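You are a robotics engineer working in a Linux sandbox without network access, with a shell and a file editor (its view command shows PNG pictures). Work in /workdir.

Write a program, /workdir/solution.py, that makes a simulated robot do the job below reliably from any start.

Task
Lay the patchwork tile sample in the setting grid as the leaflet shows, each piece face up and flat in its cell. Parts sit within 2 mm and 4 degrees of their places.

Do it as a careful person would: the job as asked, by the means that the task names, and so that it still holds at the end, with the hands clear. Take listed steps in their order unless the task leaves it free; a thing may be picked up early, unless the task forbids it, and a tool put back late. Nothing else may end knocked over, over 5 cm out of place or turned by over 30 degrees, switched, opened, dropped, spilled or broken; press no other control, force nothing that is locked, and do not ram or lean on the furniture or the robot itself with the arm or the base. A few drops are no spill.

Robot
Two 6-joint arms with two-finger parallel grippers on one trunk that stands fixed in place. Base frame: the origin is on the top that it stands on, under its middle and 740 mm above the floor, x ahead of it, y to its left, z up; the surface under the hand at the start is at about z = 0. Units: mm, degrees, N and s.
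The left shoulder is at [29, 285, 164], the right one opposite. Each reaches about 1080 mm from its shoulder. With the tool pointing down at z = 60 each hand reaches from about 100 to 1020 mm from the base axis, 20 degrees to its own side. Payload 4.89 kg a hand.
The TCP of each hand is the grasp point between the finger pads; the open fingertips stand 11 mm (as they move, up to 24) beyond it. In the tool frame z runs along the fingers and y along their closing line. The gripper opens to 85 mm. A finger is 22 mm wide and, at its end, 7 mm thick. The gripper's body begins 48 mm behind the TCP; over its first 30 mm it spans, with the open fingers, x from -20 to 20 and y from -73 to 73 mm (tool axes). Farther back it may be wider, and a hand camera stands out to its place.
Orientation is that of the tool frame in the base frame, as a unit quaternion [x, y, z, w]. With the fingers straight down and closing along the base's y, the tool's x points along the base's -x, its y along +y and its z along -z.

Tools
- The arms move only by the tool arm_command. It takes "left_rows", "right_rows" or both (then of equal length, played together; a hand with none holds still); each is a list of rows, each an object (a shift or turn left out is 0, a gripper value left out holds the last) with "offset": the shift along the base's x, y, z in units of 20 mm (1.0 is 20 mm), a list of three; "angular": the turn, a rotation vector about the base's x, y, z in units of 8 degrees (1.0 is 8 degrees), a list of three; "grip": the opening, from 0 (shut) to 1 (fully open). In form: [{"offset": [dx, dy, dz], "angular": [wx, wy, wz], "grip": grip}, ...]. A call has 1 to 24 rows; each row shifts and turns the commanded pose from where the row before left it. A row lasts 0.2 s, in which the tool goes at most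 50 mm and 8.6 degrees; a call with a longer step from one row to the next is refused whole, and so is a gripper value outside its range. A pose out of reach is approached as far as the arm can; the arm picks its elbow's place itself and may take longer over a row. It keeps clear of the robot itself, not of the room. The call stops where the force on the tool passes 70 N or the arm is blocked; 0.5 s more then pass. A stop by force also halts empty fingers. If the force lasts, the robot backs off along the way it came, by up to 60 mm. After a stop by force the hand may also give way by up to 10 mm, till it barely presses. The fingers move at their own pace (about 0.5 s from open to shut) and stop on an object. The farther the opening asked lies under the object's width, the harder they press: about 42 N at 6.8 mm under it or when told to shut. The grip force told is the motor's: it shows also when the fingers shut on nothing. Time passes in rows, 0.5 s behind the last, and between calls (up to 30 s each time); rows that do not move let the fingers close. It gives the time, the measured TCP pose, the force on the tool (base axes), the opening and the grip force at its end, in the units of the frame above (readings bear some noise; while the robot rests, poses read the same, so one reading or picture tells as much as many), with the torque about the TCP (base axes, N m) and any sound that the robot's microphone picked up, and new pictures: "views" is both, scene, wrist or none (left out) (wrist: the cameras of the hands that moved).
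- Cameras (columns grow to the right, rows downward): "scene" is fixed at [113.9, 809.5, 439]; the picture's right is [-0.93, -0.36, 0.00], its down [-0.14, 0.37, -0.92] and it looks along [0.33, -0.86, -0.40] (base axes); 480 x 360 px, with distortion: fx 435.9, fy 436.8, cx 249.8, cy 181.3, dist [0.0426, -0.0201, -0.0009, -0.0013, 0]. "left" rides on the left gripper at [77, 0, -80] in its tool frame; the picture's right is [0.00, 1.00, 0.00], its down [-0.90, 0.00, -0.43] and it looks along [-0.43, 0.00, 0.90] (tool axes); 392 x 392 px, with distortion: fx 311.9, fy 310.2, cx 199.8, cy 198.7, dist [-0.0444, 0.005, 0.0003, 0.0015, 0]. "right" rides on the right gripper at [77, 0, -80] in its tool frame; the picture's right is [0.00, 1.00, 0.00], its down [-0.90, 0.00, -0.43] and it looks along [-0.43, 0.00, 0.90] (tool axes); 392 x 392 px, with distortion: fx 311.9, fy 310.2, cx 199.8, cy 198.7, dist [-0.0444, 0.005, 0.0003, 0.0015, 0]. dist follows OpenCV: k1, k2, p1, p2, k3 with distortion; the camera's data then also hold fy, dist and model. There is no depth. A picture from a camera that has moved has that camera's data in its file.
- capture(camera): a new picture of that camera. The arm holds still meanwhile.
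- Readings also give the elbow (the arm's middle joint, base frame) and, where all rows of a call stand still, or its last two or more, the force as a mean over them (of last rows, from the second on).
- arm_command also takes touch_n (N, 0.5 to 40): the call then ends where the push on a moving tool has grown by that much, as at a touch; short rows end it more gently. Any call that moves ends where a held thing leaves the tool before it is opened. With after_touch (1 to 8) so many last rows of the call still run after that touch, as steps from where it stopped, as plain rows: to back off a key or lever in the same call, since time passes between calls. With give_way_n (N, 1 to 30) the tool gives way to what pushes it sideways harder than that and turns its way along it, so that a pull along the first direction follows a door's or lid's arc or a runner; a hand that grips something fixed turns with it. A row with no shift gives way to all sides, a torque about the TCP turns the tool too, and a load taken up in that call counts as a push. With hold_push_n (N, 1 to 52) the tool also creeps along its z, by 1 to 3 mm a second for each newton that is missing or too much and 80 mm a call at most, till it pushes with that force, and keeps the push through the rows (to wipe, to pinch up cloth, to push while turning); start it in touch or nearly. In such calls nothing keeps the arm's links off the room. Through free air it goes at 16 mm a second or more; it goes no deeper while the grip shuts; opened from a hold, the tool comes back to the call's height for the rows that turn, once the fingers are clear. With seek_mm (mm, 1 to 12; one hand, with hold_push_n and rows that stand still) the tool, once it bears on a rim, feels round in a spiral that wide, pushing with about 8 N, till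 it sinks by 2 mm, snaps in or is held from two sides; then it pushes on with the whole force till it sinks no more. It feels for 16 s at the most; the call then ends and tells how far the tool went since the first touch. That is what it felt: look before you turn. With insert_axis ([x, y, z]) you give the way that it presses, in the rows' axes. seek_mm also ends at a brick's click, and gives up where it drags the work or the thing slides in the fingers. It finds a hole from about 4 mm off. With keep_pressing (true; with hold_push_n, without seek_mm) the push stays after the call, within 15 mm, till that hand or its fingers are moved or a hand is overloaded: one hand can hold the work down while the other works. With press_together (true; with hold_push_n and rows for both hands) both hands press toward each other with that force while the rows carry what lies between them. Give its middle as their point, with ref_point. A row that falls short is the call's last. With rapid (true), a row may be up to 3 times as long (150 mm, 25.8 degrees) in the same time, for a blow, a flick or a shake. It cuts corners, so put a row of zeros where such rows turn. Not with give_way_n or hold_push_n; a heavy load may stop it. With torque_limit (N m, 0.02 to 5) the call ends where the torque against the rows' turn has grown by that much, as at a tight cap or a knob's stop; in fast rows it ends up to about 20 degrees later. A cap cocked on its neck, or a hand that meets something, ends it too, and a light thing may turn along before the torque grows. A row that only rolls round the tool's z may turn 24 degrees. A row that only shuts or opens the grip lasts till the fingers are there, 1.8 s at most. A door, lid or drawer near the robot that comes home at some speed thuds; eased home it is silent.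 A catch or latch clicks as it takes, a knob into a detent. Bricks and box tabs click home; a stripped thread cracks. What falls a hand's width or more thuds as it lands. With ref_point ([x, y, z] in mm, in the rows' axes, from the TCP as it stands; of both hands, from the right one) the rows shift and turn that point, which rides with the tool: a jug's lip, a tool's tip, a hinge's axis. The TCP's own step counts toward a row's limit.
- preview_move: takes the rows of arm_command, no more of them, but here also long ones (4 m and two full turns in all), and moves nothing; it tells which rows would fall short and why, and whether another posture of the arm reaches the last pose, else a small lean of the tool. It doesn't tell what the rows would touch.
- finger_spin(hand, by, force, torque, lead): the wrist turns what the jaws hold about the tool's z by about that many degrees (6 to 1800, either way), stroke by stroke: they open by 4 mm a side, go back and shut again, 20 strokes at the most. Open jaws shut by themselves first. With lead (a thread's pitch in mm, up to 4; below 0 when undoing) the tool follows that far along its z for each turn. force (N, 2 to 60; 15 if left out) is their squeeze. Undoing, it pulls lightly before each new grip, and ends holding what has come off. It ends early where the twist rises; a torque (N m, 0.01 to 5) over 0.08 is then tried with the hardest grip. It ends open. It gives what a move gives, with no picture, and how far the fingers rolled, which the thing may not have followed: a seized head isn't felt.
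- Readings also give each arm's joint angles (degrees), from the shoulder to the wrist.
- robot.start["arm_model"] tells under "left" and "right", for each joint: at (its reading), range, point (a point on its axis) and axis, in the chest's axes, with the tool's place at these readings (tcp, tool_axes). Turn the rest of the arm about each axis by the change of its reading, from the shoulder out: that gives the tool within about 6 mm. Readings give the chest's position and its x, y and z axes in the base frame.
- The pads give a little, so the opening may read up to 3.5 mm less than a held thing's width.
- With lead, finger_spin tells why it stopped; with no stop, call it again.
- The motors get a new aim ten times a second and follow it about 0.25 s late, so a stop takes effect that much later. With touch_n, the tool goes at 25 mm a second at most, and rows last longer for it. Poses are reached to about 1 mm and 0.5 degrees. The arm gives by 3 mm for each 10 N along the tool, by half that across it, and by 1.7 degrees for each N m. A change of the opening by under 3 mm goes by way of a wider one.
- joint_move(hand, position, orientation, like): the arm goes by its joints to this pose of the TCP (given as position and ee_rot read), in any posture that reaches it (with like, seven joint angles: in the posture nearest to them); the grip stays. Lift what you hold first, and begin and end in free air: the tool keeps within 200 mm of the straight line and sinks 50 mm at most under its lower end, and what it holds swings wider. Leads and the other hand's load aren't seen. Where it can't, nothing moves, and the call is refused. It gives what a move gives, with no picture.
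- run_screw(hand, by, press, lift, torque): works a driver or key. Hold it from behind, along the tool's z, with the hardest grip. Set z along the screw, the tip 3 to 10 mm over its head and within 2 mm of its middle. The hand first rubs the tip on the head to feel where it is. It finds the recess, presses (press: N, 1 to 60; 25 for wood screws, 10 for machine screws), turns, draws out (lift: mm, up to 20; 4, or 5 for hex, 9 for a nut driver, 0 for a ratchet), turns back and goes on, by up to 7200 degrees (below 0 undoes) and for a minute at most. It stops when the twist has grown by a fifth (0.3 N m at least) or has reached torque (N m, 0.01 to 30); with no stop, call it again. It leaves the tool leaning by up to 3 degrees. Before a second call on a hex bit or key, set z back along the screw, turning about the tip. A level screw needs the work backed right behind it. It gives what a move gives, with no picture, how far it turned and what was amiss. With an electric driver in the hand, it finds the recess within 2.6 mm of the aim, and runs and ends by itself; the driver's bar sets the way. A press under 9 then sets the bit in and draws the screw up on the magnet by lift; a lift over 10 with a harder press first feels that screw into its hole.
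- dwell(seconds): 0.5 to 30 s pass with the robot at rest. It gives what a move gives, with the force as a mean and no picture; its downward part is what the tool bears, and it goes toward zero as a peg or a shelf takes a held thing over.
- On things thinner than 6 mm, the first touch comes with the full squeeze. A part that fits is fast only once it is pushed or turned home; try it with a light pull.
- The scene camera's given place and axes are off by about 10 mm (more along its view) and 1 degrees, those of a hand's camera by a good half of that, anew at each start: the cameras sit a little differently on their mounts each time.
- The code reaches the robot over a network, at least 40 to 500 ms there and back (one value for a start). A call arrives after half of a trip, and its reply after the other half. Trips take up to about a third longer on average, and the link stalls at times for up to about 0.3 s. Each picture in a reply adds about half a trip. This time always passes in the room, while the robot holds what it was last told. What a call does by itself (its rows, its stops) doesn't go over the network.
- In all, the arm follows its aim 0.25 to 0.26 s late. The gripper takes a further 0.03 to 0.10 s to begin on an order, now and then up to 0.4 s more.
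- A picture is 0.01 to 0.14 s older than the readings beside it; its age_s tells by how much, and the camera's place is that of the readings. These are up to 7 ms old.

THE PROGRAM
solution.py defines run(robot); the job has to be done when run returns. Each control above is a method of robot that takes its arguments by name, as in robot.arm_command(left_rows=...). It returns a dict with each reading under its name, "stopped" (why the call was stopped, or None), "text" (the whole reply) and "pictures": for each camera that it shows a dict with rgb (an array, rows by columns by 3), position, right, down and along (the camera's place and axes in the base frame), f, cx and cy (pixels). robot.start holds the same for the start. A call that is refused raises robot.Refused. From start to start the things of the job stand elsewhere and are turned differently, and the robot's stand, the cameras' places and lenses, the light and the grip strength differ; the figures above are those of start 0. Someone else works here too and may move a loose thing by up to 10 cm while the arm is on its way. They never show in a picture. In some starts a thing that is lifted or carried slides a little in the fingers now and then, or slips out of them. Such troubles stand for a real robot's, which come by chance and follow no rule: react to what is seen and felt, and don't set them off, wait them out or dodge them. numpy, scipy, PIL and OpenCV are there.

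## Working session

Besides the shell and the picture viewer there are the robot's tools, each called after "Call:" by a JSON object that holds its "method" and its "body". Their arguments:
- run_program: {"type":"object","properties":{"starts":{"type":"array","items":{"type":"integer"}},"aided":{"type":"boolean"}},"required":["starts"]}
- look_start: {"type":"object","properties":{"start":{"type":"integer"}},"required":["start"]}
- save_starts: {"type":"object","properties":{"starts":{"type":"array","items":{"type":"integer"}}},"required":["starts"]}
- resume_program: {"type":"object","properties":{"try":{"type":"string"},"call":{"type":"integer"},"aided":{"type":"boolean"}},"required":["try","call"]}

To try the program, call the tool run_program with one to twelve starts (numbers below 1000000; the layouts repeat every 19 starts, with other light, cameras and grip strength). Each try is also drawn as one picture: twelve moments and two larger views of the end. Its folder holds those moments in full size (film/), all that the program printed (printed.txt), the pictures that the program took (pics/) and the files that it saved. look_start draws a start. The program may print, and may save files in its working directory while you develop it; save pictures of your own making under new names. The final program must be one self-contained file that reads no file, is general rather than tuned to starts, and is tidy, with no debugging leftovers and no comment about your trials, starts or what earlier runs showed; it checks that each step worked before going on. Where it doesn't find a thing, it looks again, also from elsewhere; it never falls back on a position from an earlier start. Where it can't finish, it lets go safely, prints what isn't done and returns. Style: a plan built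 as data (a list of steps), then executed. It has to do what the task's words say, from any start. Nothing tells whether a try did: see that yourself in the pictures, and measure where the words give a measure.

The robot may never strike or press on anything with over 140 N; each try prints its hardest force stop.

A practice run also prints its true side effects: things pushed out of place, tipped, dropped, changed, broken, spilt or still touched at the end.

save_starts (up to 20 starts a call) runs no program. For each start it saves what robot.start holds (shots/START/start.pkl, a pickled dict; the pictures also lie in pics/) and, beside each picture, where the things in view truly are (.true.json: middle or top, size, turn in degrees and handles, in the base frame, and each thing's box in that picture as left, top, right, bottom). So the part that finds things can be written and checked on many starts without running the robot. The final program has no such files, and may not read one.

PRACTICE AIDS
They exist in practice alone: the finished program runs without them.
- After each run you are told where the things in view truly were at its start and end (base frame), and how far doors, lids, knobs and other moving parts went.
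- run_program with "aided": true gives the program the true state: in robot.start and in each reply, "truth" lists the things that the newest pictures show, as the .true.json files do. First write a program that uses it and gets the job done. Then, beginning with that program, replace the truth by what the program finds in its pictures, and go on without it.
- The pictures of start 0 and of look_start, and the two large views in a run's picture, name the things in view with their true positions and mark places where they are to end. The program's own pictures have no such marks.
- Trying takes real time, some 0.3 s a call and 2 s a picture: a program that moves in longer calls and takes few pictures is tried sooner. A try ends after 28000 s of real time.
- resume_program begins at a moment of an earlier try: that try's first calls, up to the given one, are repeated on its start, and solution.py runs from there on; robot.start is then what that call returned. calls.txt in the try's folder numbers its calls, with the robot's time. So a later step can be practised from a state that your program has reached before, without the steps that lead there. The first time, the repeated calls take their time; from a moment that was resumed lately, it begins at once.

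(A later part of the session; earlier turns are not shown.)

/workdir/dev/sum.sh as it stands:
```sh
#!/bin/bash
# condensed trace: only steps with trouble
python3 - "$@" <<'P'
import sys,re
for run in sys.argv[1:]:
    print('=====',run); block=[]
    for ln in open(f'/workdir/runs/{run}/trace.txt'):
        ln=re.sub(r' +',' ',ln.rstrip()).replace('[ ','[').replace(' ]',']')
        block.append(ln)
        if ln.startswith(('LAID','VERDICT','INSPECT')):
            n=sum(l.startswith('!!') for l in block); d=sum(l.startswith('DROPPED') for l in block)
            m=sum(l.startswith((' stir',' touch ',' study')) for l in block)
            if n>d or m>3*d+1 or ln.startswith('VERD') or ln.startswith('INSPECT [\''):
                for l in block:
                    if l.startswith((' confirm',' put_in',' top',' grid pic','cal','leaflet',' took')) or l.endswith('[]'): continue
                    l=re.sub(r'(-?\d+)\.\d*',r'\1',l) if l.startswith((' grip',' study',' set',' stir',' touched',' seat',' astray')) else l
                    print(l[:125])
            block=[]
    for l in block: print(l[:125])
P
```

```bash
cd /workdir; dev/sum.sh 027_start14 027_start17 027_start10 027_start13 | grep -v "^ strangers" | cut -c1-112
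```

```text
===== 027_start14
 grip flower left [261 354 29 3 10 0] turn 0 shift 0 open 63 sq True room 52 cost 1 legs 2 # 239
DROPPED flower [288.4 177.6]
!! near row, left: the flower piece slipped from the fingers # 251
 changes pic 60 [(277, 197, 14, 142, 0.7)]
 study flower True [280 215 7 -85 -4 -179] 0 pic 63 err [0 -0 -0 -0] TILT 175
 touch flower 1.3
 study flower True [279 214 8 -85 -4 179] 0 pic 66 err [-0 -0 0 -0] TILT 175
 grip flower left [280 207 31 -85 50 0] turn 0 shift 0 open 63 sq False room 14 cost 17 legs 1 # 290
 set down [148 140 26 124 0 -86] tool [-145 -39 0] doubt True
 study flower True [146 138 24 -55 -0 89] 1 pic 70 err [-0 -0 -0 -0] TILT 90
 grip flower left [151 143 61 -55 0 0] turn 0 shift 0 open 27 sq False room 154 cost 10 legs 1 # 320
 set down [149 140 26 -55 -0 45] tool [-55 -0 -45] doubt True
 study flower True [159 147 13 124 0 0] 1 pic 74 err [0 -0 -0 -0]
 grip flower left [159 147 23 -55 0 0] turn -180 shift 0 open 63 sq True room 25 cost 0 legs 1 # 347
 seat pic 78 [295 98 32 0 0 0] 1 err [-0 -0 0 0]
LAID near row, left t 941 # 367
 grip wheel left [569 368 24 52 0 0] turn 0 shift 0 open 63 sq True room 104 cost 0 legs 3 # 368
!! near row, middle: the wheel piece slipped from the fingers # 375
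 astray left [570 368 90 52 -0 0] [570 368 62 52 -0 0] stopped in row 1 (left hand): the held thing left the too
!! near row, middle: the left arm stopped short (stopped in row 1 (left hand): the held thing left the tool; the
 study wheel True [571 367 14 51 0 -0] 1 pic 85 err [-0 -0 0 -0]
 touch wheel -0.1
 grip wheel left [571 367 23 51 0 0] turn 0 shift 0 open 63 sq True room 106 cost 0 legs 3 # 404
 seat pic 89 [295 44 32 0 0 0] 1 err [-0 -0 0 0]
LAID near row, middle t 1079 # 427
 grip strip right [381 -321 30 0 0 0] turn 0 shift 0 open 37 sq True room 24 cost 0 legs 2 # 559
DROPPED strip [299.1 -71.8]
!! near border: the strip piece slipped from the fingers # 571
 study strip True [248 48 29 90 -0 -58] 1 pic 120 err [-55 117 -11 -5] TILT 18
 touch strip -10.1
 study strip True [309 -70 43 96 -17 -3] 1 pic 123 err [-0 1 -0 0] TILT 18
 touch strip 3.7
 study strip True [309 -71 43 96 -17 -2] 1 pic 126 err [-0 0 -0 0] TILT 18
 grip strip right [309 -71 55 96 0 0] turn 0 shift 0 open 38 sq False room 196 cost 11 legs 1 # 622
 set down [153 -18 17 120 0 0] tool [120 15 -0] doubt False
 grip strip right [153 -18 28 120 0 0] turn 0 shift 0 open 37 sq True room 33 cost 1 legs 1 # 637
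 seat pic 131 [254 45 31 90 0 0] 1 err [-0 0 -0 -0]
LAID near border t 1784 # 660
 grip corner right [182 51 28 54 0 0] turn 0 shift 0 open 37 sq True room 13 cost 0 legs 2 # 661
DROPPED corner [294.6 88.8]
!! far left corner: the corner piece slipped from the fingers # 677
 study corner True [295 88 45 32 -1 1] 1 pic 138 err [-0 -0 -0 0]
 touch corner 0.9
 grip corner left [295 88 57 -57 0 0] turn -90 shift 0 open 37 sq True room 196 cost 0 legs 2 # 700
 astray left [295 89 96 -57 0 0] [296 88 97 -57 -0 -0] stopped in row 6 (left hand): the held thing left the too
!! far left corner: the corner piece slipped from the fingers # 712
 study corner True [289 79 45 2 -0 1] 1 pic 145 err [-0 -0 -0 0]
 touch corner 0.6
 grip corner left [289 79 57 2 0 0] turn 0 shift 0 open 37 sq True room 196 cost 1 legs 2 # 733
 astray left [289 80 96 1 0 0] [288 79 96 1 0 0] stopped in row 6 (left hand): the held thing left the tool; the
!! far left corner: the corner piece slipped from the fingers # 745
 study corner True [289 78 45 3 -0 1] 1 pic 152 err [-0 -0 -0 0]
 touch corner 0.6
 grip corner left [289 78 57 -86 0 0] turn -90 shift 0 open 37 sq True room 196 cost 0 legs 2 # 766
 astray left [289 78 96 -86 0 0] [289 79 96 -86 -0 0] stopped in row 6 (left hand): the held thing left the tool
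!! far left corner: the corner piece slipped from the fingers # 778
 study corner True [288 78 45 3 0 1] 1 pic 159 err [-0 -0 -0 0]
 touch corner 0.5
 grip corner left [288 78 57 -86 0 0] turn -90 shift 0 open 37 sq True room 196 cost 0 legs 2 # 799
DROPPED corner [444.9 140.8]
!! far left corner: the corner piece slipped from the fingers # 817
 study corner True [445 139 31 90 -0 -1] 1 pic 166 err [0 -0 -0 0]
 touch corner 0.2
 seat pic 167 [445 138 30 0 0 0] 2 err [0 -1 -1 0]
LAID far left corner t 2312 # 846
 grip corner right [157 -263 29 98 20 0] turn 90 shift 0 open 37 sq False room 167 cost 13 legs 2 # 907
 set down [251 -153 17 8 0 0] tool [98 20 -0] doubt False
 grip corner right [251 -153 28 8 0 0] turn 0 shift 0 open 37 sq True room 45 cost 0 legs 1 # 925
DROPPED corner [251.7 -118.5]
!! near right corner: the corner piece slipped from the fingers # 941
 changes pic 184 [(254, -127, 14, 105, 0.6)]
 study-side [-175 0 89] -> [-175 0 -90] prior tilt 0
 study corner True [252 -142 18 -175 0 -90] 0 pic 187 err [-0 -0 0 0] TILT 90
 touch corner -0.3
 study-side [-174 -0 -89] -> [-174 -0 -89] prior tilt 90
 study corner True [253 -142 18 -174 -0 -89] 0 pic 190 err [-0 -0 0 1] TILT 90
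 grip corner right [252 -135 42 5 0 0] turn 180 shift 0 open 27 sq False room 196 cost 10 legs 1 # 979
 set down [171 -85 18 -174 -0 -45] tool [5 -0 -44] doubt True
 study corner True [169 -75 13 4 -0 -0] 1 pic 194 err [-0 -0 -0 0]
 grip corner right [169 -75 25 4 0 0] turn 0 shift 0 open 37 sq True room 44 cost 0 legs 1 # 1006
 seat pic 198 [253 -49 34 0 0 0] 1 err [-1 0 2 0]
LAID near right corner t 2714 # 1031
!! All pieces are laid. # 1048
VERDICT [('near left corner', array([190.2, 0. , 0.]))] [0.7 0. 1.]
===== 027_start17
 grip star left [287 286 28 -8 0 0] turn -90 shift 0 open 63 sq True room 13 cost 0 legs 1 # 88
!! far row, left: the star piece slipped from the fingers # 95
 study star True [289 287 20 84 -0 -0] 1 pic 34 err [0 -0 0 0]
 touch star -14.0
 study star True [213 300 20 84 0 0] 1 pic 38 err [-0 0 0 0]
 touch star 0.1
 grip star left [215 300 31 -5 20 0] turn -90 shift 0 open 57 sq False room 3 cost 12 legs 1 # 144
 touched [215 300 31 -5 20 0] [215 300 33 -5 20 0] stopped in row 5 (left hand): the force on the tool changed b
 set down [333 206 17 84 0 0] tool [-5 19 0] doubt False
 grip star left [333 206 26 -5 0 0] turn -90 shift 0 open 63 sq True room 28 cost 0 legs 1 # 163
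 seat pic 45 [353 48 32 0 0 0] 1 err [-0 -0 0 0]
LAID far row, left t 499 # 184
 study diamond True [33 295 14 41 -1 0] 1 pic 61 err [0 -0 0 -0]
 touch diamond None
 grip diamond left [29 291 25 -138 40 0] turn -180 shift 0 open 63 sq False room 184 cost 15 legs 3 # 319
 set down [233 206 17 41 0 0] tool [-138 40 -0] doubt False
 grip diamond left [233 206 26 -48 0 0] turn -90 shift 0 open 63 sq True room 51 cost 0 legs 1 # 338
 seat pic 68 [299 49 32 -0 0 0] 1 err [-0 0 0 -0]
LAID middle row, left t 791 # 361
 grip strip right [390 -441 26 1 0 0] turn 0 shift 0 open 37 sq True room 25 cost 0 legs 2 # 573
DROPPED strip [272.3 -152.1]
!! near border: the strip piece slipped from the fingers # 585
 study strip True [309 -117 45 45 -10 8] 1 pic 110 err [9 -16 13 -44]
 touch strip 1.7
 study strip False [309 -117 45 45 -10 8] 1 pic 113 err [9 -16 13 -44]
 grip strip right [309 -117 57 45 0 0] turn 0 shift 0 open 37 sq True room 196 cost 0 legs 1 # 615
!! near border: the strip piece is not where it was # 617
 study strip True [309 -118 45 45 -11 8] 1 pic 119 err [9 -16 13 -44]
 touch strip 2.0
 study strip False [309 -118 45 45 -11 8] 1 pic 122 err [9 -16 13 -44]
 grip strip right [309 -118 57 45 0 0] turn 0 shift 0 open 37 sq True room 196 cost 0 legs 1 # 647
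!! near border: the strip piece is not where it was # 649
 study strip True [310 -118 45 45 -10 9] 1 pic 128 err [10 -16 13 -44]
 touch strip 2.2
 study strip False [310 -118 45 45 -10 9] 1 pic 131 err [10 -16 13 -44]
 grip strip right [310 -118 57 45 0 0] turn 0 shift 0 open 37 sq True room 196 cost 0 legs 1 # 679
!! near border: the strip piece is not where it was # 681
 study strip True [309 -118 45 44 -10 7] 1 pic 137 err [9 -16 13 44]
 touch strip 1.8
 study strip False [309 -118 45 44 -10 7] 1 pic 140 err [9 -16 13 44]
 grip strip right [309 -118 57 44 0 0] turn 0 shift 0 open 37 sq True room 196 cost 0 legs 1 # 711
!! near border: the strip piece is not where it was # 713
 study strip True [308 -118 45 45 -10 9] 1 pic 146 err [8 -16 13 -44]
 touch strip 2.1
 study strip False [308 -118 45 45 -10 9] 1 pic 149 err [8 -16 13 -44]
 grip strip right [308 -118 57 45 0 0] turn 0 shift 0 open 37 sq True room 196 cost 0 legs 1 # 743
!! near border: the strip piece is not where it was # 745
 study strip False [271 -151 21 51 0 0] 1 pic 155 err [1 0 -14 -1] TILT 14
 touch strip 17.8
 grip strip right [249 -178 33 51 0 0] turn 0 shift -35 open 37 sq False room 22 cost 12 legs 2 # 766
 set down [279 188 17 0 0 0] tool [0 14 0] doubt False
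 grip strip left [279 188 28 0 0 0] turn 0 shift 0 open 37 sq True room 42 cost 0 legs 1 # 786
 seat pic 162 [204 -4 30 90 0 0] 1 err [-0 0 -1 0]
LAID near border t 2098 # 808
 grip corner right [128 -285 31 80 30 0] turn 0 shift 0 open 37 sq False room 145 cost 14 legs 1 # 857
 set down [216 -197 17 80 0 0] tool [80 30 -0] doubt False
 grip corner right [216 -197 28 -9 0 0] turn -90 shift 0 open 37 sq True room 38 cost 0 legs 1 # 875
DROPPED corner [379.2 -108.5]
!! far right corner: the corner piece slipped from the fingers # 891
 study-side [-84 -11 -89] -> [-84 -11 -89] prior tilt 18
 study corner True [404 -100 32 -84 -11 -89] 1 pic 180 err [2 -191 7 5]
 touch corner 2.5
 study-side [95 11 89] -> [95 11 89] prior tilt 89
 study corner True [404 -100 32 95 11 89] 1 pic 183 err [2 -191 7 5]
 grip corner right [397 -98 56 95 0 0] turn 0 shift 0 open 27 sq False room 196 cost 11 legs 1 # 922
 set down [226 212 25 147 8 44] tool [155 -0 -45] doubt True
 study corner True [223 201 19 59 -1 -0] 1 pic 187 err [-171 111 -12 -30]
 grip corner left [223 201 31 -30 0 0] turn -90 shift 0 open 37 sq True room 52 cost 0 legs 1 # 960
 seat pic 191 [394 -100 32 0 0 0] 1 err [-0 -190 0 0]
LAID far right corner t 2486 # 987
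!! All pieces are laid. # 1235
VERDICT [('far right corner', array([189.3, 0. , 0.]))] [0.8 0. 0.]
===== 027_start10
 grip corner right [191 -466 30 -29 30 0] turn -90 shift 0 open 37 sq False room 145 cost 14 legs 2 # 675
 set down [189 -180 17 147 0 0] tool [-32 30 0] doubt False
 grip corner right [189 -180 28 57 0 0] turn -90 shift 0 open 37 sq True room 5 cost 0 legs 1 # 694
DROPPED corner [210.5 -140.2]
!! near left corner: the corner piece slipped from the fingers # 710
 study corner False [297 -215 54 -1 -0 -4] 1 pic 136 err [89 -63 35 4] TILT 90
 touch corner -22.4
 changes pic 137 [(211, -148, 14, 98, 0.9)]
 study-side [-75 0 -89] -> [-75 0 90] prior tilt 0
 study corner True [201 -154 12 -75 0 90] 0 pic 140 err [0 -0 0 20] TILT 90
 touch corner -0.2
 study-side [103 -0 89] -> [103 -0 -90] prior tilt 91
 study corner True [201 -153 12 103 -0 -90] 0 pic 143 err [0 -0 0 -0] TILT 90
 grip corner right [208 -152 35 -1 0 0] turn -105 shift 0 open 40 sq False room 4 cost 13 legs 1 # 767
 set down [149 -161 30 88 -0 -30] tool [-1 60 0] doubt True
 study corner True [159 -159 13 69 -0 -0] 1 pic 147 err [-0 0 -0 0]
 grip corner right [159 -159 25 69 0 0] turn 0 shift 0 open 37 sq True room 35 cost 0 legs 1 # 794
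 seat pic 151 [253 -59 34 0 0 0] 2 err [-1 -0 2 0]
LAID near left corner t 1894 # 819
!! All pieces are laid. # 886
VERDICT [('near left corner', array([2.4, 0. , 0.])), ('near right corner', array([189.6, 0. , 0.]))] [1.9 0. 1.
===== 027_start13
 grip strip right [392 -348 30 -2 0 0] turn -180 shift 0 open 37 sq True room 18 cost 0 legs 1 # 306
DROPPED strip [407.5 -287.]
!! far border: the strip piece slipped from the fingers # 322
 study strip True [344 -245 28 -0 0 -37] 1 pic 70 err [-69 46 11 0] TILT 26
 touch strip -6.1
 study strip True [352 -245 27 -0 -2 -36] 1 pic 73 err [-61 46 11 0] TILT 26
 touch strip -5.5
 changes pic 75 [(385, -292, 14, 179, 0.9)]
 study strip True [414 -292 17 179 -0 29] 0 pic 78 err [0 -0 0 0] TILT 26
 touch strip 2.0
 study strip True [414 -292 17 179 0 29] 0 pic 81 err [0 -0 0 0] TILT 26
 touch strip 2.2
 stir [414 -293 43 -1 0 0] [433 -293 42 -1 0 0]
 drag strip [20. -0.3 0. 0. 0. 0.]
 study strip True [417 -295 17 178 -0 14] 0 pic 85 err [-0 -1 -0 -0] TILT 14
 touch strip -3.0
!! far border: the strip piece is not where it was # 415
 study strip True [417 -297 14 177 -0 -1] 1 pic 90 err [-0 -0 0 0]
 touch strip -0.0
 touch strip -0.1
 stir [417 -297 37 -2 0 -0] [437 -298 37 -2 0 0]
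 drag strip [20. -0.8 0. 0. 0. 0.]
 study strip True [430 -297 14 177 0 -1] 1 pic 94 err [-0 -0 0 0]
 grip strip right [490 -300 26 -2 0 0] turn -180 shift -60 open 37 sq False room 4 cost 13 legs 2 # 461
 touched [490 -300 25 -2 0 0] [489 -300 31 -2 -0 -0] stopped in row 4 (right hand): the force on the tool change
 set down [341 -351 17 -180 0 0] tool [0 0 0] doubt False
 grip strip right [341 -351 28 0 0 0] turn 180 shift 0 open 37 sq True room 12 cost 0 legs 1 # 480
DROPPED strip [382.2 -267.9]
!! far border: the strip piece slipped from the fingers # 493
 study strip True [382 -295 33 28 -8 13] 1 pic 104 err [-0 0 0 -2] TILT 16
 touch strip 2.7
 study strip True [382 -295 33 28 -8 13] 1 pic 107 err [-0 0 0 -2] TILT 16
 grip strip right [382 -295 45 28 0 0] turn 0 shift 0 open 40 sq False room 31 cost 13 legs 1 # 525
 touched [382 -295 45 28 0 0] [382 -295 45 28 0 -0] stopped in row 5 (right hand): the force on the tool changed
 set down [342 -351 17 -0 0 0] tool [-0 10 -0] doubt False
 grip strip right [342 -351 28 -0 0 0] turn 0 shift 0 open 37 sq True room 12 cost 0 legs 1 # 541
 seat pic 112 [444 -155 32 90 0 0] 1 err [-0 -0 0 0]
LAID far border t 1542 # 567
!! All pieces are laid. # 891
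VERDICT [] [1.8 0. 0.]
```

View /workdir/tmp/a.png

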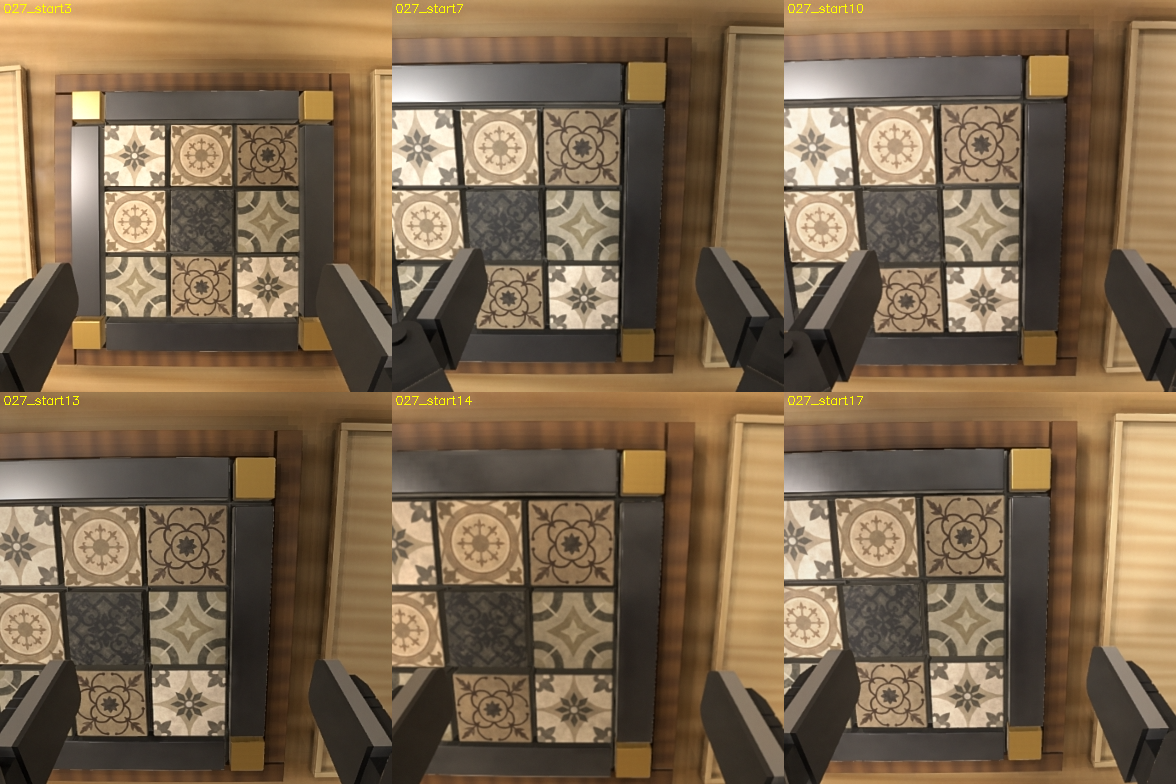

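```bash
cd /workdir && ls && wc -l src/*.py solution.py && ls runs 2>/dev/null | tail -20
```

```text
__pycache__
dev
pics
runs
shots
solution.py
src
src_019
src_022
src_023
src_024
start0
tmp
   266 src/a2_find.py
   436 src/a_base.py
   127 src/b_arm.py
   302 src/c_bench.py
   610 src/d_job.py
  1741 solution.py
  3482 total
025_start24
025_start25
025_start26
025_start27
025_start28
025_start29
025_start30
026_start31
026_start32
026_start33
026_start34
026_start35
026_start36
026_start37
027_start10
027_start13
027_start14
027_start17
027_start3
027_start7
```

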